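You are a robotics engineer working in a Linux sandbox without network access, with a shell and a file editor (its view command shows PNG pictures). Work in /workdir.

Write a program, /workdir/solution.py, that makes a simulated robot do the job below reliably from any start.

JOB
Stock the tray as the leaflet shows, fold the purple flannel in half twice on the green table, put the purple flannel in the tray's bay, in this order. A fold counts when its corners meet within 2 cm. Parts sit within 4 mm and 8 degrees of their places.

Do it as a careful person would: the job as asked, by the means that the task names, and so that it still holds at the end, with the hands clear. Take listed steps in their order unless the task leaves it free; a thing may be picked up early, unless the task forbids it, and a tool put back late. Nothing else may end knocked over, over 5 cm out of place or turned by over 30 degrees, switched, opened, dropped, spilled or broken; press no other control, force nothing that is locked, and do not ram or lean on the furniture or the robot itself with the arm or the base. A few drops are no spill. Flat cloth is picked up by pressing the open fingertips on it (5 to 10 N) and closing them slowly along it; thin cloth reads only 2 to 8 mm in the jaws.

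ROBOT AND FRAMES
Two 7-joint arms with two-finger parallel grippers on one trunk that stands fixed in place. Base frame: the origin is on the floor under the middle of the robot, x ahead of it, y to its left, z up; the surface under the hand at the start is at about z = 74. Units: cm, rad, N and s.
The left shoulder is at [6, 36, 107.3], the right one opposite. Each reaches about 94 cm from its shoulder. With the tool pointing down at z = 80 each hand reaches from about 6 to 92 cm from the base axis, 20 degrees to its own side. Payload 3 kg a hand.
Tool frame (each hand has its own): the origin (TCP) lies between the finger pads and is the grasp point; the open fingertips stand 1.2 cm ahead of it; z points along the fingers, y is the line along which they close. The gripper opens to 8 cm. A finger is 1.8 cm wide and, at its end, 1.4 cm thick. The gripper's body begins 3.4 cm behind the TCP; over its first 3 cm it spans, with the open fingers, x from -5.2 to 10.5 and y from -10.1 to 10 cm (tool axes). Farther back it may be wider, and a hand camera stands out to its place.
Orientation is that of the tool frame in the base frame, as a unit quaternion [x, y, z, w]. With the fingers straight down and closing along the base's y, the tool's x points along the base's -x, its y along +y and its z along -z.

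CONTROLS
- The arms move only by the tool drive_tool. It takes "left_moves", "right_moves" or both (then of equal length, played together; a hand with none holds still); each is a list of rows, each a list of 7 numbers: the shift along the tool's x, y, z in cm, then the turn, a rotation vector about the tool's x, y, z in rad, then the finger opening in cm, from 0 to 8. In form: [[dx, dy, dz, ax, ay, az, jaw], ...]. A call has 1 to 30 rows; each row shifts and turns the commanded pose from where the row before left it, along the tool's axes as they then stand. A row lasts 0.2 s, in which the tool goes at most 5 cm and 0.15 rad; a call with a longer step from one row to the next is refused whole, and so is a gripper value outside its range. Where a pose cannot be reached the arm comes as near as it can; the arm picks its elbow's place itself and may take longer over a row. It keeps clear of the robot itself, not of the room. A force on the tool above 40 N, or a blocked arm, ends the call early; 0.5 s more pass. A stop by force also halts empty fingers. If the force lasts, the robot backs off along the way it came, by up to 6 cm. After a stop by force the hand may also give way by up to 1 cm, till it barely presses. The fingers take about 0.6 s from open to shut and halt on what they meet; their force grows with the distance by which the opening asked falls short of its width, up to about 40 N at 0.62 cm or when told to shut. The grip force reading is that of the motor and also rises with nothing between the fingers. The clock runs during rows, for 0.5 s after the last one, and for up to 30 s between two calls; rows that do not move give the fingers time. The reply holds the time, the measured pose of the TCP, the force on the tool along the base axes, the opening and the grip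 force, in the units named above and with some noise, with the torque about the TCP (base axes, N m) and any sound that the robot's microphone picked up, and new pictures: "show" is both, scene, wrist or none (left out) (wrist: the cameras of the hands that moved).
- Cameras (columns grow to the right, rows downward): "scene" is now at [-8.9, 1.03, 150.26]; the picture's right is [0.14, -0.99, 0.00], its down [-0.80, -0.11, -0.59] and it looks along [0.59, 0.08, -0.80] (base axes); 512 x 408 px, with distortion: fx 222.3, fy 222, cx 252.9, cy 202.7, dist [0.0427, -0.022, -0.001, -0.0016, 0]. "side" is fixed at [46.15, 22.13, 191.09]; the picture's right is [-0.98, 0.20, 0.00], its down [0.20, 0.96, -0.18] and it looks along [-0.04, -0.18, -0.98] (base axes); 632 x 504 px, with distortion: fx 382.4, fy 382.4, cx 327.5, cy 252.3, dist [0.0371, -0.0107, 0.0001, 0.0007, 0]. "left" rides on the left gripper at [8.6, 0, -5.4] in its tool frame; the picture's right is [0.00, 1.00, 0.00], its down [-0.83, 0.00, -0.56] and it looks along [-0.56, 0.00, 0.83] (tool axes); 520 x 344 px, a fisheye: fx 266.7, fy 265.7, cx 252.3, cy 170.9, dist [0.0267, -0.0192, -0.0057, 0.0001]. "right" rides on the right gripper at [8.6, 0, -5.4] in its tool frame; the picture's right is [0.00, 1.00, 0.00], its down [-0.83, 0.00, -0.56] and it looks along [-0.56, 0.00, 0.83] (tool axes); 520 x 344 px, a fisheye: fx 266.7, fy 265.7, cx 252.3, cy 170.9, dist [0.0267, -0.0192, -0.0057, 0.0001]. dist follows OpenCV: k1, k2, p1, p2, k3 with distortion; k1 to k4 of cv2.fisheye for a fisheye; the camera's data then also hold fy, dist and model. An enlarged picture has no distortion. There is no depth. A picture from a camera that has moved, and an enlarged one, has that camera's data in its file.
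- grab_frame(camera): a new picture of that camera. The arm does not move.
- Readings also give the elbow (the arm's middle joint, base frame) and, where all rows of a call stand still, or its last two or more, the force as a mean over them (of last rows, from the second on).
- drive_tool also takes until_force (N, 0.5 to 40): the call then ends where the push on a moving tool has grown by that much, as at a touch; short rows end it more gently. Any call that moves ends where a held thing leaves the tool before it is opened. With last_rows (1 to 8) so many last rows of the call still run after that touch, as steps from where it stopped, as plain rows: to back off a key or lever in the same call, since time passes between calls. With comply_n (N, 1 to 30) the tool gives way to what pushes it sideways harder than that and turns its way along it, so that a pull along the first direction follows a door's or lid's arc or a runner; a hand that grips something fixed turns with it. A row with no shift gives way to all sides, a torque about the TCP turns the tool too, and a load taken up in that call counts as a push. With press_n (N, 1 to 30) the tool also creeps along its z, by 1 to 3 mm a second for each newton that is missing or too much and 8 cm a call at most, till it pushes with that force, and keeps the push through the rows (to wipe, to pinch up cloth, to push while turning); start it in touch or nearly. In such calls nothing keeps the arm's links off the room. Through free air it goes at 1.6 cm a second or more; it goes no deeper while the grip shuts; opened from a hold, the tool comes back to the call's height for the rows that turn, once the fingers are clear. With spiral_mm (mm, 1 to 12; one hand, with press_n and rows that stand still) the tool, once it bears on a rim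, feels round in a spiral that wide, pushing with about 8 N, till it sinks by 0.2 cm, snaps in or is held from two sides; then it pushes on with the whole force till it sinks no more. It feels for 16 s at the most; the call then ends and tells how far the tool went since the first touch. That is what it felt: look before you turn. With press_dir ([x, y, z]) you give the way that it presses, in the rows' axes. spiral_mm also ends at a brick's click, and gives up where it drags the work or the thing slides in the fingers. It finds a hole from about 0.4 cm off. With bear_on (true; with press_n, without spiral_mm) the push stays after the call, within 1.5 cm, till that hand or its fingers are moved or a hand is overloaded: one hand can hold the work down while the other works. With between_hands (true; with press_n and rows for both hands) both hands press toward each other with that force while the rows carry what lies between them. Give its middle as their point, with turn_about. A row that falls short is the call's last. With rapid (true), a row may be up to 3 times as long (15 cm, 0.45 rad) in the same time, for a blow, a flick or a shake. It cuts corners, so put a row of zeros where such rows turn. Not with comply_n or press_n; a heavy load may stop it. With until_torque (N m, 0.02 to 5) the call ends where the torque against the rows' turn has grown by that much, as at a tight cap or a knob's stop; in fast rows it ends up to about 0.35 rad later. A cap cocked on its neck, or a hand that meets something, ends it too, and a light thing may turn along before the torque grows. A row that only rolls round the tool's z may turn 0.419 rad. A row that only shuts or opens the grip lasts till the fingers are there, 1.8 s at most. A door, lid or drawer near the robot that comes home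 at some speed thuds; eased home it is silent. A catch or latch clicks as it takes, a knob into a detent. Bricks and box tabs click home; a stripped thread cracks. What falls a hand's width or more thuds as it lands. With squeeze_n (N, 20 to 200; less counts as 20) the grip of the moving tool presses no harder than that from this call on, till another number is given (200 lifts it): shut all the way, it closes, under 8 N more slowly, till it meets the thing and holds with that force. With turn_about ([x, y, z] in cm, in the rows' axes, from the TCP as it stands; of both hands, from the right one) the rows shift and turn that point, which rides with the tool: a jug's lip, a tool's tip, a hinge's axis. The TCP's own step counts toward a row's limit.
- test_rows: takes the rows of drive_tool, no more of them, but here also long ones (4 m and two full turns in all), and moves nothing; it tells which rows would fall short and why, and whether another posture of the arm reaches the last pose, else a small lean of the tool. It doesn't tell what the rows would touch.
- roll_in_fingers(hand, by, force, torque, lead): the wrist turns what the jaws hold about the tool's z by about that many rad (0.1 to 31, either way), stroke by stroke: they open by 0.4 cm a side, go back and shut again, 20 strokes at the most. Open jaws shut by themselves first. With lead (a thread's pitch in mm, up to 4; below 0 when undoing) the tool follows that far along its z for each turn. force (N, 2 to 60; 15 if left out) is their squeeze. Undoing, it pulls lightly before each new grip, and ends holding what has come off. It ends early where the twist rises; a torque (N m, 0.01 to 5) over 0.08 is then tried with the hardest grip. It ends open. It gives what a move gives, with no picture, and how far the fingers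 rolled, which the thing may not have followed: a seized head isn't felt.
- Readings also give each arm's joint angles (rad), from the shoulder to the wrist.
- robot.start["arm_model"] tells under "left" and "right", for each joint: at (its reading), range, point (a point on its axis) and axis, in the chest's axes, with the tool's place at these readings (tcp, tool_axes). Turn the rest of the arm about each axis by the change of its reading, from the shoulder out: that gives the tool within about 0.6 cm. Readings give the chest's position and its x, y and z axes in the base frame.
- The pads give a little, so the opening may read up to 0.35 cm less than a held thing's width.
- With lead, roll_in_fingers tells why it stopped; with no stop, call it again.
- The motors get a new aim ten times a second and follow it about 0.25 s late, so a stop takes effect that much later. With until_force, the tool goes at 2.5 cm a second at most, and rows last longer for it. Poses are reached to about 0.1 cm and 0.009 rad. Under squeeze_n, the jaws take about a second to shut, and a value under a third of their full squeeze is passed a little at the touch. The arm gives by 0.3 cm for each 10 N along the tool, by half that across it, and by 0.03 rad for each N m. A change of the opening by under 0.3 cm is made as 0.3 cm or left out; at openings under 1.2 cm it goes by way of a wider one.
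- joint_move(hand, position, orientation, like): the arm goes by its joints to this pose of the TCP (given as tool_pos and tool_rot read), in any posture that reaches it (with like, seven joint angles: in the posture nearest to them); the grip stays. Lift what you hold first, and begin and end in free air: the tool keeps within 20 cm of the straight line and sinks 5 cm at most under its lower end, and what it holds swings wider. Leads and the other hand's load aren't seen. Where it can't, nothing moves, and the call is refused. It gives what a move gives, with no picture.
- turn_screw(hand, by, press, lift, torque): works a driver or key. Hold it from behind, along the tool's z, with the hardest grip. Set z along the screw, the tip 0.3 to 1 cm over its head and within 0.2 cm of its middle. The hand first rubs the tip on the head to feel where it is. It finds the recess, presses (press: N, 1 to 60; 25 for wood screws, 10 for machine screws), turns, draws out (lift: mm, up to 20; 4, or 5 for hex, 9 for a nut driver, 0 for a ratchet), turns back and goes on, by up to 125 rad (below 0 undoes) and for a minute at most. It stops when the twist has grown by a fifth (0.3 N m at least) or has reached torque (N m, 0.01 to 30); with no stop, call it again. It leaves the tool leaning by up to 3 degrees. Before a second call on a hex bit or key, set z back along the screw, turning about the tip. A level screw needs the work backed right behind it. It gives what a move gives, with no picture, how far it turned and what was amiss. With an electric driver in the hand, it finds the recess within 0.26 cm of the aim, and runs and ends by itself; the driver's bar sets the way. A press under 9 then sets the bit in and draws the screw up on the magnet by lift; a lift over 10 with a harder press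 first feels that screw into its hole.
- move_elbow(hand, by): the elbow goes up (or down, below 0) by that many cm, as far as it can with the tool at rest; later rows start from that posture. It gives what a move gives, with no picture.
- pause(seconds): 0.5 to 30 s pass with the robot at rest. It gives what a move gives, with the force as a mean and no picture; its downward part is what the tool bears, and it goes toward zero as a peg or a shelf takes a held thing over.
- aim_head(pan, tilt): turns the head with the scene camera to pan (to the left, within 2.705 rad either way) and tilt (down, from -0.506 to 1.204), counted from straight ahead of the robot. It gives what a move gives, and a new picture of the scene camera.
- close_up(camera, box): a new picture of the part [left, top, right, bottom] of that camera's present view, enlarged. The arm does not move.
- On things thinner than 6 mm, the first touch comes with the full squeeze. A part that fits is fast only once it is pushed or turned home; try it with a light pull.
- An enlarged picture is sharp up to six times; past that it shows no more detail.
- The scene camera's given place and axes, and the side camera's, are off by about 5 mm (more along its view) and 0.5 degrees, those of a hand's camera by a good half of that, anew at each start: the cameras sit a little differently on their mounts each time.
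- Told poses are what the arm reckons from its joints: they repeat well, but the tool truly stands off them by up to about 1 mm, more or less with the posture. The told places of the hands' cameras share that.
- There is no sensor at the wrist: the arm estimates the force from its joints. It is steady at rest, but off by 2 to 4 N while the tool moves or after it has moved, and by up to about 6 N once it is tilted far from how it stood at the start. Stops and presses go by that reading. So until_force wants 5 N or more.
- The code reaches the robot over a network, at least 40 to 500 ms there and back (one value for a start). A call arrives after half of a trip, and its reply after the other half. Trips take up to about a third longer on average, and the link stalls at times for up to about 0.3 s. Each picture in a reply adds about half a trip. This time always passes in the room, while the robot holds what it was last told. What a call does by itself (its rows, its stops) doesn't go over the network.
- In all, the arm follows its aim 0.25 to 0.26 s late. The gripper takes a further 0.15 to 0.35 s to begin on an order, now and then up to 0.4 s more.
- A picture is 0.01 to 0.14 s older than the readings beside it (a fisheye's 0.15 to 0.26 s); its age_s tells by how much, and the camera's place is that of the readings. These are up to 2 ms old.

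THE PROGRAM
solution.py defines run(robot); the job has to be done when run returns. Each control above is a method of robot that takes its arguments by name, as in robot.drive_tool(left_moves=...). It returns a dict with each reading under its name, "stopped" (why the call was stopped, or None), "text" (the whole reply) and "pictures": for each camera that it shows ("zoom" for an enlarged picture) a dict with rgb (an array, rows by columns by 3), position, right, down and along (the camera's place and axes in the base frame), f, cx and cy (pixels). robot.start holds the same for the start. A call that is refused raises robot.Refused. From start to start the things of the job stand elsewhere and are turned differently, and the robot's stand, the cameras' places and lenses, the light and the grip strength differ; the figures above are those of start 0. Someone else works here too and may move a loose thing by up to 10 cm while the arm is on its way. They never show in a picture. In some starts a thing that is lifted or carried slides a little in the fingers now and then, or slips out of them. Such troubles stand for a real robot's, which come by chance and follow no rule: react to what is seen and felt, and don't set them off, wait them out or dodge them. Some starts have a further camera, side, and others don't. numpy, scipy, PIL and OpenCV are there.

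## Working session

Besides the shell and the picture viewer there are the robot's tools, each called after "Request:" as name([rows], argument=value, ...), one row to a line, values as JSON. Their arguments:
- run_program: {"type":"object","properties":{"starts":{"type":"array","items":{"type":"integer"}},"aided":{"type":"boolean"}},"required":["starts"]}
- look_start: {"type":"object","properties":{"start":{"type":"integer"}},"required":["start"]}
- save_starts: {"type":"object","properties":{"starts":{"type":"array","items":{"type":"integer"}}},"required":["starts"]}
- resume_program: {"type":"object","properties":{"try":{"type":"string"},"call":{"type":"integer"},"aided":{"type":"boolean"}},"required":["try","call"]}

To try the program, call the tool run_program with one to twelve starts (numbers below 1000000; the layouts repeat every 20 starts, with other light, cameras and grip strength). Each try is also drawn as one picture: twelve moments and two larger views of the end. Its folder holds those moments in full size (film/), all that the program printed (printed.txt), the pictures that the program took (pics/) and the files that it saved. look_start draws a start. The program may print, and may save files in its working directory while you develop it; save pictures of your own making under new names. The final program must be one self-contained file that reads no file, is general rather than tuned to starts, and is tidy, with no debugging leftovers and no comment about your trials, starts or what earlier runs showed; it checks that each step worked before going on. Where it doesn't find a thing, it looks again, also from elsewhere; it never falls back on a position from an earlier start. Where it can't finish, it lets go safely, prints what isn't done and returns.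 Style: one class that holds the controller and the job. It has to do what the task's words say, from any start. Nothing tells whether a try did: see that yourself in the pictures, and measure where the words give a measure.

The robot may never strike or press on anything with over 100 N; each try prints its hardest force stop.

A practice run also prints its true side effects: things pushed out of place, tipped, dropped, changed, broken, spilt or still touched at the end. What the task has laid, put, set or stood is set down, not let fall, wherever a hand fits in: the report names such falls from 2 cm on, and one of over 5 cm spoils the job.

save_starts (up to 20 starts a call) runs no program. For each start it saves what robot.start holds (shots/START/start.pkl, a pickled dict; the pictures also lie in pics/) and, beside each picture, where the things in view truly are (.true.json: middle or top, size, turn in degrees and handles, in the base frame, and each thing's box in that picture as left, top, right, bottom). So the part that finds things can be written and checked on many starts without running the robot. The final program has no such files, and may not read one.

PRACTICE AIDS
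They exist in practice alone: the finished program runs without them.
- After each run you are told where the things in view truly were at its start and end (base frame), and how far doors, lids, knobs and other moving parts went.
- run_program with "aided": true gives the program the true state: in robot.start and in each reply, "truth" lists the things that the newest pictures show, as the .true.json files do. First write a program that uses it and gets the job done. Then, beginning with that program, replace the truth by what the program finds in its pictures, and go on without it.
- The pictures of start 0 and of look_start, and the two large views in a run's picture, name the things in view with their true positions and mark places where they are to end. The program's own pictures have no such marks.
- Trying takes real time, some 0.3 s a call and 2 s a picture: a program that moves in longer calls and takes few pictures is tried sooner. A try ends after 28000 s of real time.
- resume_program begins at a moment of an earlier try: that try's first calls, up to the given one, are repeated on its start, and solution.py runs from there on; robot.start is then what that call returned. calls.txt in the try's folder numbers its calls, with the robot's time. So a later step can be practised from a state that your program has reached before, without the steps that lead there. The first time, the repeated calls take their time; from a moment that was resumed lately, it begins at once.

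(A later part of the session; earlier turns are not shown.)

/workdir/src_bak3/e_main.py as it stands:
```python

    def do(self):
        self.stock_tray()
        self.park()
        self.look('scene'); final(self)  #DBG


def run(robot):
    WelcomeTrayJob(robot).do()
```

```bash
cd /workdir && cat src/d_cloth.py src/e_main.py src/z_debug.py
```

```text
    # ------------------------------------------------------------ handling the flannel

    def see_flannel(self, hand):
        """The flannel's whole outline, seen from above by the hand; the head looks for it when it is lost."""
        for _ in range(5):
            if self.flannel is None:
                self.survey()
                outline = flannel_outline(self.scene)
                self.flannel = self.tray[:2, 3] + (0, -55) if outline is None else outline.middle
            view = self.look_down(hand, at(self.flannel, TABLE), 44 if self.folds else 53, above=5)
            outline = flannel_outline(view)
            cloth(self, view, 'see')  #DBG
            self.flannel = None if outline is None else outline.middle
            if outline is not None and outline.seen.mean() > 0.97:
                return outline
        raise LookupError('the flannel was not found')

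    def holds_flannel(self, *hands):
        return all(self.gap(hand) > 0.12 for hand in hands)

    def stand_by(self):
        """Brings the left hand beside the tray, out of the right one's way, its arm stretched and its elbow up."""
        if apart(self.tool('left'), WAITING)[0] > 2:
            self.travel('left', WAITING, 8)
        if abs(self.reading['left_joint angles'][2]) > 0.6:
            self.untangle('left', WAITING)

    def hover_over(self, hand, tip, inward, yaw, layers):
        """Brings the open hand over the place of a pinch; returns its view and the outline in it."""
        there = self.travel(hand, raised(pinch_pose(tip, inward, yaw, layers), 9), PINCHES[layers][1])
        view = self.look(hand)
        cloth(self, view, 'hover', centre=tip); log('    joints', hand, self.reading[hand + '_joint angles'])  #DBG
        return view, flannel_outline(view, TABLE + 0.3 * layers ** 0.5) if there else None

    def aim_at_corner(self, hand, corner, yaw):
        """A pinch of the corner as the hand sees it from close by, or None if it isn't there."""
        view, outline = self.hover_over(hand, corner.tip, corner.inward, yaw, 1)
        if outline is None:
            return None
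        for near in sorted(outline_corners(outline), key=lambda near: near.flaw):
            if norm(near.tip - corner.tip) < 3 and near.inward @ corner.inward > 0.8:
                return SimpleNamespace(tip=near.tip, inward=near.inward, yaw=yaw, view=view)
        offsets = outline.points - corner.tip
        offset = offsets[(offsets @ corner.inward + 99 * (~outline.seen | (norm(offsets, axis=1) > 6))).argmin()]
        if norm(offset) < 3.5 and abs(offset @ corner.inward) < 1.5:
            return SimpleNamespace(tip=corner.tip + offset, inward=corner.inward, yaw=yaw, view=view)
        return None

    def pinch(self, aims, layers, skim=0.0):
        """Presses the fingers on the flannel's rim and shuts them slowly, the inner one staying where it is.

        With skim they stay that much higher, so as to take only the uppermost layer.
        """
        opening = PINCHES[layers][1]
        poses = {hand: raised(pinch_pose(aim.tip, aim.inward, aim.yaw, layers), skim + FLOOR * self.over_tray(aim.tip))
                 for hand, aim in aims.items()}
        if not self.drive({hand: [(raised(X, 2), opening)] for hand, X in poses.items()}, step=3, rest=2):
            return False
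        if any(flannel_moved(aim.view, self.look(hand), aim.tip) for hand, aim in aims.items()):
            return False
        self.drive({hand: [(X, opening)] for hand, X in poses.items()}, step=0.7)
        log('    press', *[self.reading[hand + '_ft_force'][2] for hand in aims], *['z%.2f' % (self.tool(hand)[2, 3] - TABLE) for hand in aims])  #DBG
        poses = {hand: self.tool(hand) if self.reading[hand + '_ft_force'][2] > 12 else X for hand, X in poses.items()}
        self.drive({hand: [(pose(at(aims[hand].inward * (opening / 2 - 0.2) * part, 0)) @ X, opening * (1 - part))
                           for part in np.linspace(0, 1, 9)[1:]] for hand, X in poses.items()}, rest=3)
        log('    pinch', layers, *[self.gap(hand) for hand in aims], *[self.reading[hand + '_ft_force'][2] for hand in aims], *['z%.2f' % (self.tool(hand)[2, 3] - TABLE) for hand in aims])  #DBG
        if self.holds_flannel(*aims):
            return True
        self.release({hand: aim.inward for hand, aim in aims.items()}, opening)
        return False

    def release(self, inwards, opening, still=1.0, rise=0.0):
        """Cracks the jaws, opens them slowly with the inner finger about still so that the rim unrolls, and lifts."""
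        crack = max(self.gap(hand) for hand in inwards) + 0.9
        self.drive({hand: [(self.tool(hand), crack)] * 3 for hand in inwards})
        paths = {}
        for hand, inward in inwards.items():
            steps = [(pose(at(-inward * still * (opening - crack) / 2, rise) * part) @ self.tool(hand),
                      crack + (opening - crack) * part) for part in np.minimum(np.arange(1, 9) / 6, 1)]
            paths[hand] = steps + [(raised(steps[-1][0], 9), opening)]
        self.drive(paths, step=3)

    def drag_target(self, tip, inward):
        """A free place far out from a point of the rim, to which the right hand can draw it, and its worth."""
        places = grid(self.front + np.arange(19, 32, 3), np.arange(self.right + 8, self.tray_side() - 9)).reshape(-1, 2)
        worth = np.minimum(norm(places - tip, axis=1), 48) * (1.2 - unit(places - tip) @ inward)
        worth -= 100 * (norm(places - SHOULDERS['right'][:2], axis=1) > 76) + 0.8 * abs(places[:, 0] - self.front - 22)
        return places[worth.argmax()], worth.max()

    def tray_side(self):
        """The y of the tray's right side."""
        return apply(self.tray, TRAY_SKIN)[:, 1].min()

    def over_tray(self, xy):
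        return bool((abs(apply(inv(self.tray), at(xy, 0))[:2]) < (11, 18)).all())

    def drag_path(self, corner, target):
        """The way of a dragged corner, which starts outward, and the turn of the flannel that trails behind it."""
        bend = np.clip(corner.tip - 9 * corner.inward, (self.front + 9, self.right + 6), (np.inf, self.tray_side() - 9))
        start, tail = corner.tip + 3 * corner.inward, corner.tip + 22 * corner.inward
        path = [(1 - t) ** 2 * start + 2 * t * (1 - t) * bend + t ** 2 * target for t in np.linspace(0, 1, 13)]
        for point in path:
            tail = point + 19 * unit(tail - point)
        return path, wrap(heading(tail - target) - heading(corner.inward))

    def drag(self, corner, target, lift=False, skim=0.0):
        """Draws a corner along the table, which rolls out what is folded under. A lift lets layers fall apart."""
        path, shoulder = self.drag_path(corner, target)[0], SHOULDERS['right'][:2]
        turn = wrap(heading(path[-2] - target) - heading(corner.inward))
        swing = turn - heading(target - shoulder) + heading(corner.tip - shoulder)
        yaw = heading(corner.tip - shoulder) + MID_ROLL['right'] - np.clip(swing, -90, 90) / 2
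        aim = self.aim_at_corner('right', corner, yaw)
        self.dragged = corner
        if aim is None or not self.pinch({'right': aim}, 1, skim):
            return
        start, turn = self.tool('right'), turn - swing + np.clip(swing, -90, 90)
        poses = [within_reach('right', at(point, TABLE + (3 if i < 12 else 2.4)),
                              yaw_and_lean(start)[0] + turn * min(i / 8, 1))
                 for i, point in enumerate([start[:2, 3]] + path[1:])]
        if lift or corner.tip[1] > self.tray_side():
            poses[:9] = map(raised, poses[:1] * 2 + poses[2:9], (8, 36, 33, 28, 23, 18, 13, 8, 4))
        log('  drag', corner.tip, 'flaw %.1f' % corner.flaw, 'to', target, 'turn %.0f' % turn, 'LIFT' * bool(lift), 'SKIM %.1f' % skim if skim else '')  #DBG
        self.move('right', poses, step=2.5)
        inward = self.tool('right')[:2, 1] * np.sign(start[:2, 1] @ aim.inward)
        self.dragged = SimpleNamespace(tip=self.tool('right')[:2, 3] - 3.5 * inward, inward=inward)
        self.flannel = self.tool('right')[:2, 3] + 15 * unit(path[-2] - target)
        self.release({'right': inward}, 4.5)

    def can_drag(self, corner):
        return self.strain('right', pinch_pose(corner.tip, corner.inward, 45, 1), 4.5, self.obstacles(), 0.5) < np.inf

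    def edge_pinches(self, edge, obstacles):
        """For each hand its end of the edge and its yaw there, or None if the two hands don't get at the ends."""
        ends = dict(zip(('right', 'left'), sorted(edge, key=lambda corner: corner.tip[1])))
        across = heading(ends['right'].tip - ends['left'].tip)
        yaws = {'left': across, 'right': across + 180}
        poses = {hand: pinch_pose(end.tip, end.inward, yaws[hand], 1) for hand, end in ends.items()}
        if side_by_side(poses) and all(end.tip[0] > self.front + 1.5 and self.strain(
                hand, poses[hand], 4.5, obstacles, 0.6) < np.inf for hand, end in ends.items()):
            return {hand: (ends[hand], yaws[hand]) for hand in ends}
        return None

    def take_edge(self, pinches):
        """Pinches both ends of an edge; tells whether both hands hold."""
        aims = {}
        for hand, (corner, yaw) in pinches.items():
            aims[hand] = self.aim_at_corner(hand, corner, yaw)
            if aims[hand] is None:
                return False
        return self.pinch(aims, 1)

    def bringing_drag(self, outline, edges):
        """The corner and the target of the drag after which both hands most surely get at one of the edges."""
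        obstacles, best = self.obstacles(), (0.0, None)
        targets = grid(self.front + np.arange(9, 26, 2), self.tray_side() - np.arange(8, 18, 3)).reshape(-1, 2)
        for rank, edge in enumerate(edges):
            for corner, target in itertools.product(filter(self.can_drag, edge), targets):
                turn, merit = self.drag_path(corner, target)[1], -0.5 * (corner is edge[1]) - 0.2 * rank
                for error in (-12, 0, 12):
                    X = standing(target, turn + error, 0) @ standing(-corner.tip - 2.6 * corner.inward, 0, 0)
                    moved = [SimpleNamespace(tip=X[:2, :2] @ end.tip + X[:2, 3], inward=X[:2, :2] @ end.inward)
                             for end in edge]
                    x, y, _ = apply(X, at(outline.points, 0)).T
                    merit += (x.min() > self.front - 6 and y.max() < self.tray_side() - 2
                              and self.edge_pinches(moved, obstacles) is not None)
                merit -= (abs(turn) / 200 + 3 * (unit(target - corner.tip) @ corner.inward > 0.45)
                          + max(20 - norm(target - corner.tip), 0) / 10)
                best = max(best, (merit, (corner, target)), key=lambda option: option[0])
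        log('  bring merit %.1f' % best[0])  #DBG
        return best[1]

    def spread_step(self, outline):
        """Folds the flannel if it lies flat, lays it out by an edge if it lies mostly open, and else drags it."""
        corners = outline_corners(outline)
        edges = flannel_edges(outline, corners) if outline.area > 0.7 * SIDE ** 2 else []
        flat = len(edges) == 4 and outline.area > 0.935 * SIDE ** 2
        self.idle = self.idle + 1 if outline.area < self.area + 45 else 0
        smooth, self.laid, self.area = flat or self.laid, False, outline.area
        for edge in sorted(edges, key=lambda edge: smooth and edge[0].inward[0] + edge[1].inward[0] < 0):
            pinches = self.edge_pinches(edge, self.obstacles())
            if pinches and (self.idle % 4 < 3 or self.brought):
                self.brought = False
                return self.take_edge(pinches) and self.lay_out(smooth)

        def promise(corner):
            again = norm(corner.tip - self.dragged.tip) < 4
            same_way = abs(corner.inward @ self.dragged.inward) * (self.idle > 0 and not flat)
            sides = sum(end is corner for edge in edges for end in edge)
            return (self.drag_target(corner.tip, corner.inward)[1] / 25 - corner.flaw - 3 * again - 4 * same_way
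                    + 2.2 * sides + self.random.random() * (1 + self.idle / 2))

        self.stand_by()
        bringing = None if self.brought or self.idle % 4 == 3 else self.bringing_drag(outline, edges)
        self.brought = bringing is not None
        if self.brought:
            return self.drag(*bringing)
        lift = self.idle % 4 > 1 and outline.area < 0.7 * SIDE ** 2
        skim = self.random.choice((0.85, 0.85 if outline.area > 0.33 * SIDE ** 2 else 1.8))
        skim *= lift and (self.idle % 4 == 2 or outline.area < 0.58 * SIDE ** 2)
        ranked = sorted(corners + outline_flanks(outline), key=promise, reverse=True)
        for corner in filter(self.can_drag, list(self.random.permutation(corners)) * bool(skim) + ranked):
            return self.drag(corner, self.drag_target(corner.tip, corner.inward)[0], lift, skim)

    def carry_edge(self, stages, **options):
        """Moves both hands through stages (middle, yaw of the fold, span, turn of the jaws toward the diagonals)."""
        paths = {hand: [(within_reach(hand, middle + at(side * width / 2 * bearing(yaw + 90), 0),
                                      yaw - side * (90 + turn)), 0.0) for middle, yaw, width, turn in stages]
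                 for hand, side in (('left', 1), ('right', -1))}
        return self.drive(paths, **options) and self.holds_flannel('left', 'right')

    def lay_out(self, fold):
        """Lifts the flannel by the two held corners, lays it flat away from the robot and, if asked, folds it back."""
        near, y = max(self.front + 5, 37), self.tray_side() - 5 - SIDE / 2
        left, right = self.tool('left')[:3, 3], self.tool('right')[:3, 3]
        middle, yaw, width = (left + right) / 2, heading(left - right) - 90, norm(left - right)
        turn = wrap(yaw - 90 - yaw_and_lean(self.tool('left'))[0])
        fold = bool(fold and turn > 0)
        top = at(np.maximum((middle[:2] + self.flannel) / 2, (near + 3, -np.inf)), TABLE + 32)
        hang = np.array([near - 6.5, y, TABLE + 32])
        rising = [(middle + 6 * UP, yaw, width, turn)]
        rising += [(middle + 6 * UP + (top - middle - 6 * UP) * t, yaw * (1 - t / 2), SPAN, turn * (1 - t))
                   for t in (0.25, 0.5, 0.75, 1)]
        rising += [(top + (hang - top) * t, yaw * (1 - t) / 2, SPAN, 0) for t in (0.5, 1)]
        obstacles = self.obstacles()
        laying = [(np.array([near + x, y, TABLE + z]), 0, SPAN, 0)
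                  for x, z in ((-6.5, 29.7), (-0.5, 27), (3.5, 24.5), (13.5, 15),
                               (19, 10), (22, 7.3), (24.5, 5), (27.5, 3.5))
                  if x < 15 or self.strain('left', within_reach('left', (near + x, y + SPAN / 2, TABLE + z), -90),
                                           0, obstacles, 1) < np.inf]
        arc = [(np.array([near + x, y, TABLE + z]), 0, SPAN, turn) for x, z, turn in
               ((24.5, 7, 0), (20, 9, 10), (15, 8.5, 30), (10, 7, 45)) if near + x < laying[-1][0][0]]
        self.flannel = np.array([near + 12, y])
        if not (self.carry_edge(rising, step=2.5, rest=8) and self.carry_edge(laying + arc * fold, step=1.8, rest=2)):
            return self.abandon('left', 'right')
        tips = fold and self.lying_corners({'left': (near, y + SIDE / 2), 'right': (near, y - SIDE / 2)})
        if not tips:
            log('  LAY FLAT', fold)  #DBG
            self.laid = self.carry_edge(arc[::-1] * fold + [laying[-1][:3] + (-45,)], step=1.8, rest=2) and not fold
            return self.release({'left': bearing(-135), 'right': bearing(135)}, 4.5)
        self.finish_fold(tips)

    def finish_fold(self, tips):
        """Lays the two held corners on the two that lie at tips."""
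        for back, height in ((2, 2.2), (0, 0)):
            across = unit(tips['left'] - tips['right'])
            along = across[::-1] * (1, -1)
            end = at((tips['left'] + tips['right']) / 2 + (2.2 + back) * along + 0.95 * across, TABLE + 2.8 + height)
            if not self.carry_edge([(end, heading(along), SPAN + 0.7, 45)], step=1.5, rest=2):
                return self.abandon('left', 'right')
            for hand, side in (('left', 1), ('right', -1)) if back else ():
                view = self.look(hand)
                tip = fit_corner(flannel_outline(view), tips[hand], (along, -side * across), (5, 5))
                log('    servo', hand, None if tip is None else tip - tips[hand]); cloth(self, view, 'servo', centre=tips[hand], marks=[] if tip is None else [tip])  #DBG
                tips[hand] = tips[hand] if tip is None else tip
        log('    end', end, tips)  #DBG
        self.release({'left': unit(along - across), 'right': unit(along + across)}, 5)
        self.folds, self.fold_yaw, self.flannel = 1, heading(along), end[:2] + 4.5 * along

    def lying_corners(self, expected):
        """The two corners that lie on the table, if each hand sees its own flat and they are a side apart."""
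        tips = {}
        for hand, place in expected.items():
            view = self.look(hand)
            cloth(self, view, 'lying', centre=np.array(place))  #DBG
            outline = flannel_outline(view)
            corners = [corner for corner in (outline_corners(outline) if outline else [])
                       if corner.flaw < 2.8 and norm(corner.tip - place) < 7 and corner.inward[0] > 0.3]
            if not corners:
                return None
            tips[hand] = min(corners, key=lambda corner: corner.flaw).tip
        return tips if abs(norm(tips['left'] - tips['right']) - SIDE) < 1.6 else None

    def abandon(self, *hands):
        """Lays what the hands still hold on the table, drawing it out as it sinks, and lets go."""
        log('  ABANDON', [self.gap(hand) for hand in hands])  #DBG
        holding = [hand for hand in hands if self.holds_flannel(hand)]
        for hand in set(hands) - set(holding):
            self.park(hand)
        if holding:
            middle = np.mean([self.tool(hand)[:3, 3] for hand in holding], axis=0)
            end = np.array([self.front + 22, self.tray_side() - (22 if len(holding) > 1 else 8), TABLE + 3])
            if holding == ['right']:
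                end[1] = self.right + 20
            self.drive({hand: [(within_reach(hand, self.tool(hand)[:3, 3] + end - middle,
                                             yaw_and_lean(self.tool(hand))[0]), 0.0)] for hand in holding}, step=2)
            self.release({hand: np.zeros(2) for hand in holding}, 4.5)
        self.folds, self.flannel = 0, None

    def second_fold(self, box):
        """Takes the right end of the folded flannel by its middle and lays it on the left end."""
        along, across = box.axes
        first, last = (box.middle - box.size[0] / 2 * along + side * box.size[1] / 2 * across for side in (-1, 1))
        yaw = heading(along)
        view, outline = self.hover_over('right', first + SIDE / 4 * along, across, yaw, 2)
        first = outline and fit_corner(outline, first, (along, across), (12, 6))
        if first is None:
            return
        aim = SimpleNamespace(tip=first + SIDE / 4 * along, inward=across, yaw=yaw, view=view)
        if not self.pinch({'right': aim}, 2):
            return
        start = self.tool('right')[:2, 3]
        end = last + (SIDE / 4 - 0.15) * along - 3.75 * across
        poses = [hand_pose(at(start + (end - start) * (1 - np.cos(np.pi * t)) / 2,
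                              TABLE + 2.3 + 1.5 * t + 7 * np.sin(np.pi * t)), yaw, (7 - 26 * t) * across)
                 for t in np.linspace(0, 1, 13)[1:]]
        if self.move('right', poses[:-1], step=2, rest=2):
            view = self.look('right')
            found = fit_corner(flannel_outline(view, TABLE + 0.4), last, (along, -across), (8, 5))
            log('    servo', None if found is None else found - last); cloth(self, view, 'servo2', centre=last, marks=[] if found is None else [found])  #DBG
            shift = np.zeros(2) if found is None else found - last
            if self.move('right', [pose(at(shift, 0)) @ poses[-1]], step=1.5, rest=2):
                self.folds, self.flannel = 2, box.middle + SIDE / 4 * across
                log('    end', self.tool('right')[:3, 3], 'first', first, 'last', last + shift)  #DBG
        self.release({'right': -across}, 6, rise=1.0)

    def put_in_bay(self, box):
        """Takes the packet by its open side, near its four corners, and lays it in the middle of the bay."""
        along, across = box.axes
        yaw, corner = heading(-across), box.middle - box.size[0] / 2 * along + box.size[1] / 2 * across
        self.park('right')
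        self.sight_tray(self.look_down('left', self.tray[:3, 3], 32))
        view, outline = self.hover_over('left', corner - 5 * across, along, yaw, 4)
        corner = outline and fit_corner(outline, corner, (along, -across), (12, 12))
        if corner is None or not self.pinch({'left': SimpleNamespace(tip=corner - 5 * across, inward=along, view=view,
                                                                     yaw=yaw)}, 4):
            return
        if self.gap('left') < 1 and not self.thin_pinch:
            self.thin_pinch = True
            return self.release({'left': along}, 6.5, still=0.7, rise=1.2)
        start, packet = self.tool('left'), standing(corner, heading(along))
        bay = self.tray @ standing(np.add(BAY, (-8.4, 8.3)), 0, FLOOR)
        held, yaw = apply(inv(packet), start[:3, 3])[:2], yaw_and_lean(inv(packet) @ start)[0]

        def over(frame, part, z, lean):
            """The hand's pose that part of the way from the pinch to the packet's far corner."""
            return within_reach('left', apply(frame, at(held + part * ((15.5, -12) - held), z)),
                                heading(frame[:, 0]) + yaw, lean * frame[:2, 1])

        lifting = [raised(start, 2), over(packet, 0.35, 7.8, 0), over(packet, 0.8, 19, 0), over(bay, 0.9, 19, 0)]
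        laying = [over(bay, *stage) for stage in ((0.9, 14.5, 0), (0.6, 10.3, 0), (0.25, 6, 6), (0, 3.6, 8))]
        if self.move('left', lifting, step=2, rest=4) and self.holds_flannel('left'):
            self.move('left', laying, step=1.5, rest=2)
            self.fold_yaw, self.flannel = heading(bay[:, 0]), apply(self.tray, at(BAY, 0))[:2]
            return self.release({'left': bay[:2, 0]}, 6.5, still=0.7, rise=1.8)
        self.abandon('left')
        self.folds = 2

    def beyond_bay(self, outline):
        """How far the outline stands out over the bay's floor along the tray's two axes, with its sign."""
        inside = apply(inv(self.tray), at(outline.points, 0))[:, :2] - BAY
        return np.maximum(inside.max(0) - 9.8, 0) + np.minimum(inside.min(0) + 9.8, 0)

    def fold_and_store(self):
        """Looks at the flannel and takes the next step that its state calls for, until it lies folded in the bay."""
        self.survey()
        self.front, self.right = find_table(self.scene)
        self.spoil = SPOIL[int(self.scene.rgb.sum()) % len(SPOIL)]  #DBG
        self.calibrate_hand('right', (-3, -9, DECK), ((55, 22, 0), (20, 24, 0), (90, 32, 0), (60, 36, -12)))
        for _ in range(ROUNDS):
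            hand = 'left' if self.folds == 2 and apart(self.tool('right'), PARKED['right'])[0] < 2 else 'right'
            if hand == 'right':
                self.stand_by()
            outline = self.see_flannel(hand)
            box, beyond = flannel_box(outline, self.fold_yaw), self.beyond_bay(outline)
            log('state', self.folds, 't', self.reading['t'], 'area %.0f' % outline.area, box.size, 'fill %.2f' % box.fill, beyond)  #DBG
            if self.folds and (abs(box.size - (SIDE / 2 + 0.7, SIDE / self.folds + 0.7)).max() > 2 or box.fill < 0.88):
                self.folds, self.idle = 0, 1
            if self.folds and self.folds == self.spoil: log('SPOIL', self.folds); self.folds, self.idle, self.spoil = 0, 1, 0  #DBG
            if self.folds == 0:
                self.spread_step(outline)
            elif self.folds == 1:
                self.second_fold(box)
            elif norm(beyond) > 5:
                self.put_in_bay(box)
            elif norm(beyond) > 0:
                self.slide(hand_pose(at(box.middle, TABLE + 5.5), -90, (0, 10)),
                           -self.tray[:2, :2] @ (beyond + np.sign(beyond)))
            else:
                return True
        return False

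    # ------------------------------------------------------------ the whole job

    def finish_tray(self):
        """Checks the tray, stocks again what is out of its place, and tells whether all parts are in theirs."""
        self.check_tray()
        self.stock_tray()
        return self.stocked == set(SHAPES)

    def clear_hands(self):
        """Lowers whatever a hand still holds until it bears, lets go of it, and parks both arms."""
        for hand in SHOULDERS:
            if self.jaw[hand] == 0 and self.gap(hand) > 0.12:
                X = self.tool(hand)
                self.move(hand, [raised(X, TABLE + 2 - X[2, 3])], step=1, until_force=6)
                self.grip(hand, min(self.gap(hand) + 2, 8))
                self.move(hand, [raised(self.tool(hand), 10)], step=2.5)
        self.park()

    def do(self):
        stored = False
        try:
            self.set_up()
            self.stock_tray()
            self.finish_tray()
            self.park(); self.look('scene'); final(self)  #DBG
            stored = self.fold_and_store()
            self.park('right')
            self.finish_tray()
        except (LookupError, self.robot.Refused) as trouble:
            import traceback; log(traceback.format_exc()[-900:])  #DBG
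            print('Stopped:', trouble)
        self.clear_hands()
        cloth(self, self.look('scene'), 'end'); final(self); log('END', stored, len(self.stocked), 't', self.reading['t'])  #DBG
        missing = [f'the {name} bottle' if name in BOTTLES else f'the {name}' for name in SHAPES
                   if name not in self.stocked] + ['the folded flannel'] * (not stored)
        print('Not in its place: ' + ', '.join(missing) if missing else 'The tray is stocked and holds the folded flannel.')


def run(robot):
    WelcomeTrayJob(robot).do()


import pickle, os
np.set_printoptions(precision=2, suppress=True, linewidth=200)
LOG = open('log.txt', 'w'); TRUTH = {}; COUNT = [0]
NM = {'yellow': 'little yellow bottle', 'black': 'little black bottle', 'pink': 'little pink bottle', 'green': 'little green bottle', 'tumbler': 'blue tumbler', 'dish': 'soap dish', 'soap': 'guest soap', 'tray': 'welcome tray', 'cloth': 'purple flannel'}
def log(*a): print(*a, file=LOG, flush=True)
def note(job, reply):
    for t in reply.get('truth', []): TRUTH[t['name']] = t
def err(name, X):
    t = TRUTH.get(NM[name])
    if t is None or X is None: return '' if X is None else 'at %s' % X[:3, 3]
    m = apply(X, (0, 0, 1.4) if name == 'tray' else SHAPES[name].middle)
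    a = heading(X[:, 0]) - t['yaw'] + (90 if name in BOTTLES else -90)
    return 'E%s y%.0f t%.0f/%d' % (m - t['centre'], 0 if name == 'tumbler' else wrap(a, 0, 360 if name in BOTTLES else 180), tilt_of(X), t['tilt'])
def dev(A, B):
    D = A @ inv(B); return '%s%s' % (D[:3, 3], np.degrees(Rotation.from_matrix(D[:3, :3]).as_rotvec()).round(0))
def dump(job, view, name, X, **more):
    COUNT[0] += 1; pic = dict(view.picture); pic['rgb'] = cv2.imencode('.png', view.rgb)[1]
    log('      #%d' % COUNT[0]) if False else None
    pickle.dump(dict(picture=pic, mount=view.mount.copy(), boxes=view.boxes, name=name, X=X, parts=dict(job.parts), tray=job.tray, tool={h: job.tool(h) for h in SHOULDERS}, truth=dict(TRUTH), line=LOG.tell(), **more), open('d%03d.pkl' % COUNT[0], 'wb'))
def final(job):
    tr = TRUTH.get('welcome tray')
    if tr is None: return
    X = standing(tr['centre'], tr['yaw'] + 90)
    for n in SHAPES:
        t = TRUTH[NM[n]]; g = X @ inv(job.tray) @ job.goal(n)
        log('FINAL', n, apply(inv(g), t['centre']) - SHAPES[n].middle, 'yaw', t['yaw'] - tr['yaw'], 'tilt', t['tilt'])
_run = run
def run(robot):
    import traceback
    try: _run(robot)
    except Exception:
        log(traceback.format_exc()[-900:]); print('EXC')
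SPOIL = (0, 0, 0, 1, 1, 2)
def cloth(job, view, tag, **more):
    t = TRUTH.get('purple flannel'); s = ''
    if t:
        C = np.array(t['own_corners']); s = 'open %s own %s' % (t.get('lies_open'), C.tolist())
        if tag == 'see' and job.folds:
            D = norm(C[:, None, :2] - C[None, :, :2], axis=-1)
            s += ' GAP %.2f' % (D.max() if job.folds == 2 else np.sort(D, axis=1)[:, 1].max())
    log('  ' + tag, s); dump(job, view, 'cloth', None, **more)
```

```bash
cd /workdir && cat src/a2_cloth.py; for s in 75 80 76; do echo == $s; awk '/^dish|^tumbler/{p=1} /^FINAL/{p=0} p' runs/030_start$s/log.txt | cut -c1-130 | head -60; done
```

```text
def find_table(view):
    """The x of the table's front edge and the y of its right edge."""
    points = at(grid(np.arange(10, 90, 0.5), np.arange(-120, 0, 0.5)), TABLE)
    top = np.uint8(share(view, 'table', points) + share(view, 'flannel', points) > 0.08)
    top = cv2.morphologyEx(top, cv2.MORPH_OPEN, np.ones((7, 7), np.uint8))
    front = int(np.percentile(top[:, 140:].argmax(0), 30))
    right = int(np.median(top[front + 8:front + 34].argmax(1)))
    return points[front, right, :2]


def flannel_outline(view, z=TABLE + 0.3):
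    """The flannel's silhouette on the level z, as points OUTLINE_STEP apart and whether each is a true edge."""
    def largest_patch(xs, ys):
        points = at(grid(xs, ys), z)
        pixels = project(view, points)
        purple = np.uint8(sample(view.colours['flannel'], pixels) * in_picture(view, pixels) > 0.5)
        purple = cv2.morphologyEx(purple, cv2.MORPH_CLOSE, np.ones((3, 3), np.uint8))
        contours = cv2.findContours(purple, cv2.RETR_EXTERNAL, cv2.CHAIN_APPROX_NONE)[0]
        contour = max(contours, key=cv2.contourArea, default=np.zeros((0, 1, 2), int))[:, 0]
        return points[contour[:, 1], contour[:, 0], :2]

    rough = largest_patch(np.arange(10, 110, 0.5), np.arange(-110, 70, 0.5))
    if len(rough) < 30:
        return None
    edge = largest_patch(*[np.arange(low - 1.5, high + 1.5, 0.08) for low, high in zip(rough.min(0), rough.max(0))])
    edge = gaussian_filter1d(edge, 2, axis=0, mode='wrap')
    area = cv2.contourArea(np.float32(edge), oriented=True)
    edge = edge[::1 if area > 0 else -1]
    points, tangents = trace(edge, int(cv2.arcLength(np.float32(edge), True) / OUTLINE_STEP))
    beside = at(points + 0.4 * tangents[:, ::-1] * (1, -1), z)
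    return SimpleNamespace(points=points, tangents=tangents, seen=in_sight(view, beside), area=abs(area),
                           middle=(points.min(0) + points.max(0)) / 2)


def line_through(points):
    """A point of the line that fits the points, its direction along them, and their largest distance from it."""
    middle = points.mean(0)
    way, across = np.linalg.svd(points - middle, full_matrices=False)[2]
    return middle, way * np.sign(way @ (points[-1] - points[0])), abs((points - middle) @ across).max()


def outline_corners(outline):
    """The outline's corners in its order. A corner of flat, single cloth has a flaw of about 1 or less."""
    points, count = outline.points, len(outline.points)
    before, after = (unit(np.roll(points, way * round(2 / OUTLINE_STEP), axis=0) - points) for way in (1, -1))
    bend = ((before * after).sum(1) + 1) * (after[:, 0] * before[:, 1] > after[:, 1] * before[:, 0])
    corners = []
    for i in np.flatnonzero((bend > 0.35) & (bend == maximum_filter1d(bend, round(4 / OUTLINE_STEP), mode='wrap'))):
        sides = [(i + way * np.arange(round(0.7 / OUTLINE_STEP), round(5 / OUTLINE_STEP))) % count for way in (-1, 1)]
        sides = [side[np.logical_and.accumulate(outline.seen[side])] for side in sides]
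        if min(map(len, sides)) * OUTLINE_STEP < 1.2:
            continue
        (a, u, wave_a), (b, v, wave_b) = (line_through(points[side]) for side in sides)
        angle = np.degrees(np.arccos(np.clip(u @ v, -1, 1)))
        if 35 < angle < 140:
            tip = a + u * np.linalg.solve(np.stack([u, -v], 1), b - a)[0]
            blunt = norm(points - tip, axis=1).min()
            corners.append(SimpleNamespace(
                index=i, tip=tip if blunt < 0.8 else points[i], inward=unit(u + v),
                flaw=abs(angle - 90) / 15 + blunt / 0.5 + (wave_a + wave_b) / 0.5))
    return corners


def outline_flanks(outline):
    """The rim's farthest points in eight directions, which serve as corners where no real one will do."""
    ways = bearing(np.arange(0, 360, 45)).T
    return [SimpleNamespace(tip=outline.points[i], inward=-way, flaw=4.0)
            for way, i in zip(ways, (outline.points @ ways.T).argmax(0)) if outline.seen[i]]


def flannel_edges(outline, corners):
    """Pairs of corners, best first, that a whole and fairly straight edge of the flannel joins."""
    pairs = []
    for a, b in itertools.permutations(corners, 2):
        length, chord = (b.index - a.index) % len(outline.points) * OUTLINE_STEP, norm(a.tip - b.tip)
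        if abs(length - SIDE) < 2.5 and chord > 0.85 * SIDE and max(a.flaw, b.flaw) < 3.5:
            pairs.append((a.flaw + b.flaw + abs(length - SIDE) + (length - chord) / 2, a, b))
    return [pair[1:] for pair in sorted(pairs, key=lambda pair: pair[0])]


def fit_corner(outline, tip, sides, lengths=(9, 9)):
    """Fits a square corner that is expected at tip, its sides along the given directions; None if they don't show."""
    for reach in (2.2, 0.9):
        shift = np.zeros(2)
        for along, across, length in zip(sides, sides[::-1], lengths):
            far, off = (outline.points - tip) @ along, (outline.points - tip) @ across
            side = outline.seen & (far > 0.6) & (far < length) & (abs(off) < reach)
            side &= (outline.tangents[:, ::-1] * (-1, 1)) @ across > 0.9
            if side.sum() * OUTLINE_STEP < 1.2:
                return None
            shift += np.median(off[side]) * across
        tip = tip + shift
    return tip


def flannel_box(outline, yaw):
    """The rectangle round the outline whose depth runs nearest to yaw, and how well the outline fills it."""
    along = bearing(wrap(cv2.minAreaRect(np.float32(outline.points))[2], yaw, 90))
    axes = np.array([along, along[::-1] * (-1, 1)])
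    low, high = np.percentile(outline.points @ axes.T, (3, 97), axis=0)
    return SimpleNamespace(middle=(low + high) / 2 @ axes, axes=axes, size=high - low,
                           fill=outline.area / np.prod(high - low))


def flannel_moved(before, after, near):
    """Whether two views disagree on where the flannel lies about that place."""
    points = at(grid(span(8, 0.4), span(8, 0.4)) + near, TABLE + 0.4)
    seen = in_sight(before, points) & in_sight(after, points)
    changed = (share(before, 'flannel', points) > 0.5) != (share(after, 'flannel', points) > 0.5)
    log('    changed %.2f' % ((changed & seen).sum() / seen.sum()))  #DBG
    return (changed & seen).sum() > 0.13 * seen.sum()
== 75
tumbler t 153.6
  plan cost 2.3 pitch 0 yaw -29 place yaw 0
  sight tumbler 0.87 E[ 0.02 -0.08  0.  ] y0 t0/0
  held 0.87 0.78 0.74 dev [ 0.09  0.02 -0.08][-0.  0.  1.] E[-0.03 -0.05  0.  ] y0 t0/0
  grip 5.21 35.9
  held 0.82 0.88 0.93 dev [ 0.06 -0.08 -0.05][-0. -0.  2.] E[ 0.05 -0.04 -0.01] y0 t0/0
  tray 0.95 E[ 0.09 -0.04  0.  ] y0 t0/0
  down (0, 0) above 0.03 [-1.2, -0.6, -0.1]
  tray 0.94 E[ 0.1  -0.03  0.  ] y0 t0/0
  sight tumbler 0.94 E[ 0.09 -0.11  0.  ] y0 t0/0
  check [-0.07  0.11  0.  ] turn 0.0 doubt 0
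dish t 177.4
survey soap 0.74 E[0.11 0.12 0.  ] y2 t0/0
  not seen dish 0.38
  not seen dish 0.48
  not seen dish 0.52
  sight dish 0.76 E[0.1  0.04 0.  ] y1 t0/0
  plan cost 1.0 pitch 0 yaw -79 spot [55.52  4.82 74.6 ] tilt 0
  sight dish 0.87 E[-0.01  0.01  0.  ] y0 t0/0
  plan cost 0.9 pitch 0 yaw -80 spot [55.52  4.82 74.6 ] tilt 0
  sight dish 0.91 E[-0.04  0.01  0.  ] y0 t0/0
  held 0.77 0.71 0.72 dev [-0.14  0.01  0.02][-0. -1. -0.] E[-0.03 -0.07 -0.07] y0 t1/0
  grip 4.95 35.2
  held 0.69 0.75 0.74 dev [-0.13 -0.04  0.02][ 0. -1. -0.] E[ 0.08 -0.12 -0.04] y-0 t1/1
  down (0, 0) above -0.05 [0.5, 0.7, 1.8]
  sight dish 0.92 E[ 0.01 -0.01  0.  ] y0 t0/0
  check [  4.89 -15.3    0.  ] turn -30.2 doubt 0
dish t 228.0
  plan cost 0.8 pitch 0 yaw -30 spot [55.52  4.82 74.6 ] tilt 0
  sight dish 0.93 E[ 0.05 -0.02  0.  ] y0 t0/0
  plan cost 0.8 pitch 0 yaw -30 spot [55.52  4.82 74.6 ] tilt 0
  sight dish 0.92 E[ 0.03 -0.03  0.  ] y0 t0/0
  held 0.68 0.80 0.80 dev [-0.01  0.08 -0.01][-0. -1.  0.] E[ 0.08 -0.01 -0.06] y0 t1/0
  grip 4.95 35.6
  held 0.72 0.78 0.78 dev [-0.04 -0.03  0.01][ 0. -0. -0.] E[ 0.1  -0.08 -0.02] y0 t0/0
  down (0, 0) above -0.04 [-1.5, -0.9, 2.5]
  sight dish 0.90 E[0.04 0.01 0.  ] y-0 t0/0
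  check [  4.92 -15.27   0.  ] turn -30.4 doubt 0
dish t 247.9
  plan cost 0.8 pitch 0 yaw -30 spot [55.52  4.82 74.6 ] tilt 0
  sight dish 0.92 E[ 0.03 -0.01  0.  ] y-0 t0/0
  plan cost 0.8 pitch 0 yaw -30 spot [55.52  4.82 74.6 ] tilt 0
  sight dish 0.93 E[ 0.06 -0.01  0.  ] y-0 t0/0
  held 0.66 0.80 0.80 dev [-0.05 -0.07  0.01][ 0. -0.  0.] E[ 0.12 -0.01 -0.05] y-0 t1/0
  grip 4.95 36.0
  held 0.72 0.74 0.73 dev [-0.04 -0.06  0.01][ 0. -0. -0.] E[ 0.05 -0.1  -0.05] y-0 t0/1
  down (0, 0) above 0.01 [-1.1, 0.8, 1.8]
  sight dish 0.93 E[ 0.05 -0.03  0.  ] y0 t0/0
  check [  4.93 -15.22   0.  ] turn -29.9 doubt 0
dish t 268.0
  plan cost 0.8 pitch 0 yaw -30 spot [55.52  4.82 74.6 ] tilt 0
  sight dish 0.90 E[ 0.06 -0.04  0.  ] y0 t0/0
  plan cost 0.8 pitch 0 yaw -30 spot [55.52  4.82 74.6 ] tilt 0
  sight dish 0.92 E[ 0.04 -0.04  0.  ] y0 t0/0
  held 0.69 0.77 0.75 dev [-0.09 -0.    0.01][-0. -1. -0.] E[ 0.11 -0.07 -0.06] y0 t1/0
  grip 4.95 36.4
  held 0.70 0.77 0.77 dev [-0.08 -0.06  0.01][ 0. -1. -0.] E[ 0.01 -0.03 -0.03] y0 t1/0
  down (0, 0) above -0.03 [-1.3, -0.2, 0.4]
  sight dish 0.91 E[ 0.04 -0.09  0.  ] y-0 t0/0
  check [  5.01 -15.27   0.  ] turn -30.4 doubt 0
== 80
tumbler t 199.4
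  plan cost 2.4 pitch 0 yaw 29 place yaw 0
  sight tumbler 0.85 E[-0.    0.05  0.  ] y0 t0/0
  held 0.83 0.66 0.70 dev [ 0.07 -0.01 -0.18][ 0. -0. -3.] E[-0.02  0.07  0.08] y0 t0/0
  grip 5.29 38.0
  held 0.78 0.91 0.90 dev [ 0.15 -0.01 -0.21][ 0. -0.  1.] E[-0.11  0.01  0.09] y0 t0/0
  tray 0.95 E[0.02 0.01 0.  ] y0 t0/0
  down (0, 0) above 0.13 [-0.9, -1.2, 0.7]
  tray 0.97 E[0.02 0.   0.  ] y0 t0/0
  sight tumbler 0.95 E[ 0.02 -0.01  0.  ] y0 t0/0
  check [0.06 0.04 0.  ] turn -0.0 doubt 0
dish t 220.5
  plan cost 0.9 pitch 0 yaw -51 spot [55.48  9.85 74.6 ] tilt 0
  sight dish 0.95 E[-0.04  0.07  0.  ] y0 t0/0
  plan cost 0.7 pitch 0 yaw -51 spot [55.48  9.85 74.6 ] tilt 0
  sight dish 0.94 E[-0.07  0.07  0.  ] y0 t0/0
  held 0.25 0.21 0.18 dev [ 0.22  0.03 -0.28][-0. -1. -0.] E[ 0.43 -5.76  0.23] y1 t1/0
dish t 231.4
  plan cost 0.7 pitch 0 yaw -51 spot [55.48  9.85 74.6 ] tilt 0
  sight dish 0.60 E[-0.17 -0.05  0.  ] y-6 t0/0
  plan cost 0.8 pitch 0 yaw -58 spot [55.48  9.85 74.6 ] tilt 0
  sight dish 0.92 E[-0.1   0.01  0.  ] y1 t0/0
  held 0.63 0.75 0.74 dev [-0.25  0.04  0.2 ][-0. -1.  0.] E[ 0.09 -0.22 -0.17] y0 t1/0
  grip 0.22 37.7
  held 0.80 0.75 0.75 dev [-0.05 -0.05  0.04][ 0. -0. -0.] E[-0.06  0.04 -0.02] y0 t0/0
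  down (0, 0) above 0.05 [0.4, 0.4, 0.9]
  sight dish 0.93 E[-0.02  0.05  0.  ] y1 t0/0
  check [  5.   -15.27   0.  ] turn 59.6 doubt 0
dish t 250.6
  plan cost 0.8 pitch 0 yaw -30 spot [55.48  9.85 74.6 ] tilt 0
  sight dish 0.91 E[-0.03  0.05  0.  ] y1 t0/0
  plan cost 0.8 pitch 0 yaw -30 spot [55.48  9.85 74.6 ] tilt 0
  sight dish 0.91 E[-0.04  0.07  0.  ] y1 t0/0
  held 0.73 0.77 0.76 dev [-0.15  0.02 -0.04][-0. -1. -0.] E[0.07 0.01 0.05] y1 t1/0
  grip 0.22 37.9
  held 0.80 0.74 0.72 dev [-0.1  -0.04  0.06][ 0. -1. -0.] E[-0.04 -0.01  0.  ] y0 t1/0
  down (0, 0) above -0.04 [-0.7, -0.1, 0.3]
  sight dish 0.90 E[-0.17 -0.04  0.  ] y1 t0/0
  check [  4.86 -15.26   0.  ] turn 59.6 doubt 0
dish t 267.3
  plan cost 0.8 pitch 0 yaw -30 spot [55.48  9.85 74.6 ] tilt 0
  sight dish 0.94 E[-0.11 -0.01  0.  ] y1 t0/0
  plan cost 0.8 pitch 0 yaw -30 spot [55.48  9.85 74.6 ] tilt 0
  sight dish 0.91 E[-0.12 -0.02  0.  ] y1 t0/0
  held 0.72 0.71 0.77 dev [-0.11  0.07 -0.02][ 0.  1. -0.] E[-0.04 -0.03  0.03] y2 t1/0
  grip 0.22 37.4
  held 0.80 0.72 0.74 dev [-0.04 -0.05  0.02][ 0. -0. -0.] E[-0.06 -0.05  0.05] y1 t0/0
  down (0, 0) above 0.03 [-1.3, -0.9, 0.8]
  sight dish 0.91 E[-0.07 -0.01  0.  ] y1 t0/0
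  check [  4.96 -15.23   0.  ] turn 59.5 doubt 0
dish t 283.9
  plan cost 0.8 pitch 0 yaw -30 spot [55.48  9.85 74.6 ] tilt 0
  sight dish 0.92 E[-0.08 -0.03  0.  ] y1 t0/0
  plan cost 0.8 pitch 0 yaw -30 spot [55.48  9.85 74.6 ] tilt 0
  sight dish 0.92 E[-0.04 -0.03  0.  ] y1 t0/0
  held 0.72 0.74 0.84 dev [-0.14  0.04 -0.1 ][-0.  2. -0.] E[ 0.04 -0.05  0.06] y1 t2/0
  grip 0.22 37.9
  held 0.82 0.77 0.72 dev [-0.07 -0.05 -0.04][ 0. -1. -1.] E[-0.03  0.01  0.02] y1 t0/0
  down (0, 0) above 0.04 [-1.5, -0.2, 1.2]
  sight dish 0.89 E[-0.07  0.06  0.  ] y1 t0/0
== 76
tumbler t 217.2
  plan cost 1.8 pitch -22 yaw -14 spot [50.46 19.93 74.6 ] tilt 0
  sight tumbler 0.89 E[ 0.08 -0.08  0.  ] y0 t0/0
  plan cost 1.6 pitch -22 yaw -14 spot [50.46 19.93 74.6 ] tilt 0
  sight tumbler 0.91 E[ 0.09 -0.08  0.  ] y0 t0/0
  held 0.83 0.77 0.48 dev [ 0.08 -0.01  0.11][0. 1. 0.] E[ 0.06 -0.04 -0.01] y0 t0/0
  grip 5.31 30.9
  held 0.82 0.90 0.54 dev [ 0.1  -0.01  0.08][-0.  0.  0.] E[ 0.06 -0.05 -0.01] y0 t0/0
  down (0, 0) above 0.02 [-0.6, 1.8, -0.3]
  sight tumbler 0.94 E[ 0.12 -0.03  0.  ] y0 t0/0
  check [ -5.15 -15.31   0.  ] turn 0.0 doubt 0
tumbler t 242.6
  plan cost 2.3 pitch 0 yaw -30 place yaw -0
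  sight tumbler 0.91 E[ 0.14 -0.05  0.  ] y0 t0/0
  held 0.88 0.87 0.90 dev [ 0.08  0.   -0.04][-0. -0.  0.] E[ 0.15 -0.03  0.01] y0 t0/0
  grip 5.25 30.6
  held 0.80 0.84 0.86 dev [ 0.06 -0.02 -0.09][ 0. -0. -0.] E[ 0.07 -0.03 -0.01] y0 t1/0
  tray 0.94 E[0.08 0.07 0.  ] y-0 t0/0
  down (0, 0) above 0.03 [-0.1, 0.9, -0.9]
  tray 0.95 E[0.09 0.03 0.  ] y-0 t0/0
  sight tumbler 0.96 E[0.12 0.   0.  ] y0 t0/0
  check [ 0.02 -0.02  0.  ] turn 0.0 doubt 0
dish t 264.8
  plan cost 8.5 pitch 0 yaw 158 place yaw 90
  sight dish 0.84 E[ 0.   -0.13  0.  ] y-0 t0/0
  plan cost 8.3 pitch 0 yaw 159 place yaw 90
  sight dish 0.89 E[-0.01 -0.06  0.  ] y-0 t0/0
  held 0.59 0.84 0.51 dev [-0.06  0.03  0.03][ 0. -1.  0.] E[-0.08 -0.03 -0.05] y-0 t0/0
  grip 0.23 31.1
  held 0.54 0.70 0.52 dev [-0.17  0.11  0.06][-0.  1.  0.] E[ 0.05  0.12 -0.02] y-0 t1/0
  tray 0.98 E[0.08 0.15 0.  ] y1 t0/0
  SHORT [1.76 0.4 ] [array([41.91, 34.99, 76.46])]
  down (0, 0) above 1.41 [0.1, 0.6, -1.5]
  SHORT [1.37 0.79] [array([41.91, 35.12, 76.46])]
  down (-0.13, 0) above 1.01 [-0.1, 0.9, -1.5]
  SHORT [1.63 0.4 ] [array([41.92, 34.86, 76.46])]
  down (0.13, 0) above 1.28 [0.1, 1.0, -1.5]
  held 0.56 0.72 0.64 dev [ 0.07 -0.08 -0.02][-0.  0.  0.] E[ 0.01  0.06 -0.03] y-0 t0/1
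  tray 0.97 E[0.09 0.06 0.  ] y0 t0/0
  SHORT [1.57 0.42] [array([41.93, 35.05, 76.44])]
  down (0, 0) above 1.22 [0.3, 0.6, -1.3]
  SHORT [1.81 0.29] [array([41.8 , 35.05, 76.44])]
  down (0, 0.13) above 1.46 [0.4, 0.1, -2.2]
  SHORT [1.82 0.24] [array([42.06, 35.05, 76.44])]
  down (0, -0.13) above 1.46 [-0.2, 1.3, -2.1]
  SHORT [1.39 0.7 ] [array([41.93, 35.31, 76.44])]
  down (-0.26, 0) above 1.03 [0.0, 0.0, -2.1]
  SHORT [1.56 0.38] [array([41.93, 34.79, 76.44])]
  down (0.26, 0) above 1.21 [0.1, 2.0, -1.5]
  held 0.56 0.67 0.69 dev [-0.04  0.01 -0.01][-0.  0.  0.] E[-0.04  0.02  0.05] y0 t0/1
  tray 0.98 E[0.06 0.06 0.  ] y0 t0/0
  SHORT [1.85 0.31] [array([41.9 , 35.01, 76.42])]
  down (0, 0) above 1.50 [0.4, -0.2, -0.5]
  SHORT [1.61 0.63] [array([41.7 , 35.15, 76.42])]
  down (-0.15, 0.2) above 1.26 [0.1, 0.8, -0.8]
  SHORT [1.54 0.79] [array([42.1 , 35.16, 76.42])]
  down (-0.15, -0.2) above 1.19 [0.2, 1.7, -1.3]
  SHORT [1.83 0.32] [array([41.7 , 34.85, 76.42])]
  down (0.15, 0.2) above 1.48 [0.0, 0.5, -1.8]
  SHORT [1.83 0.74] [array([42.1 , 34.86, 76.42])]
```

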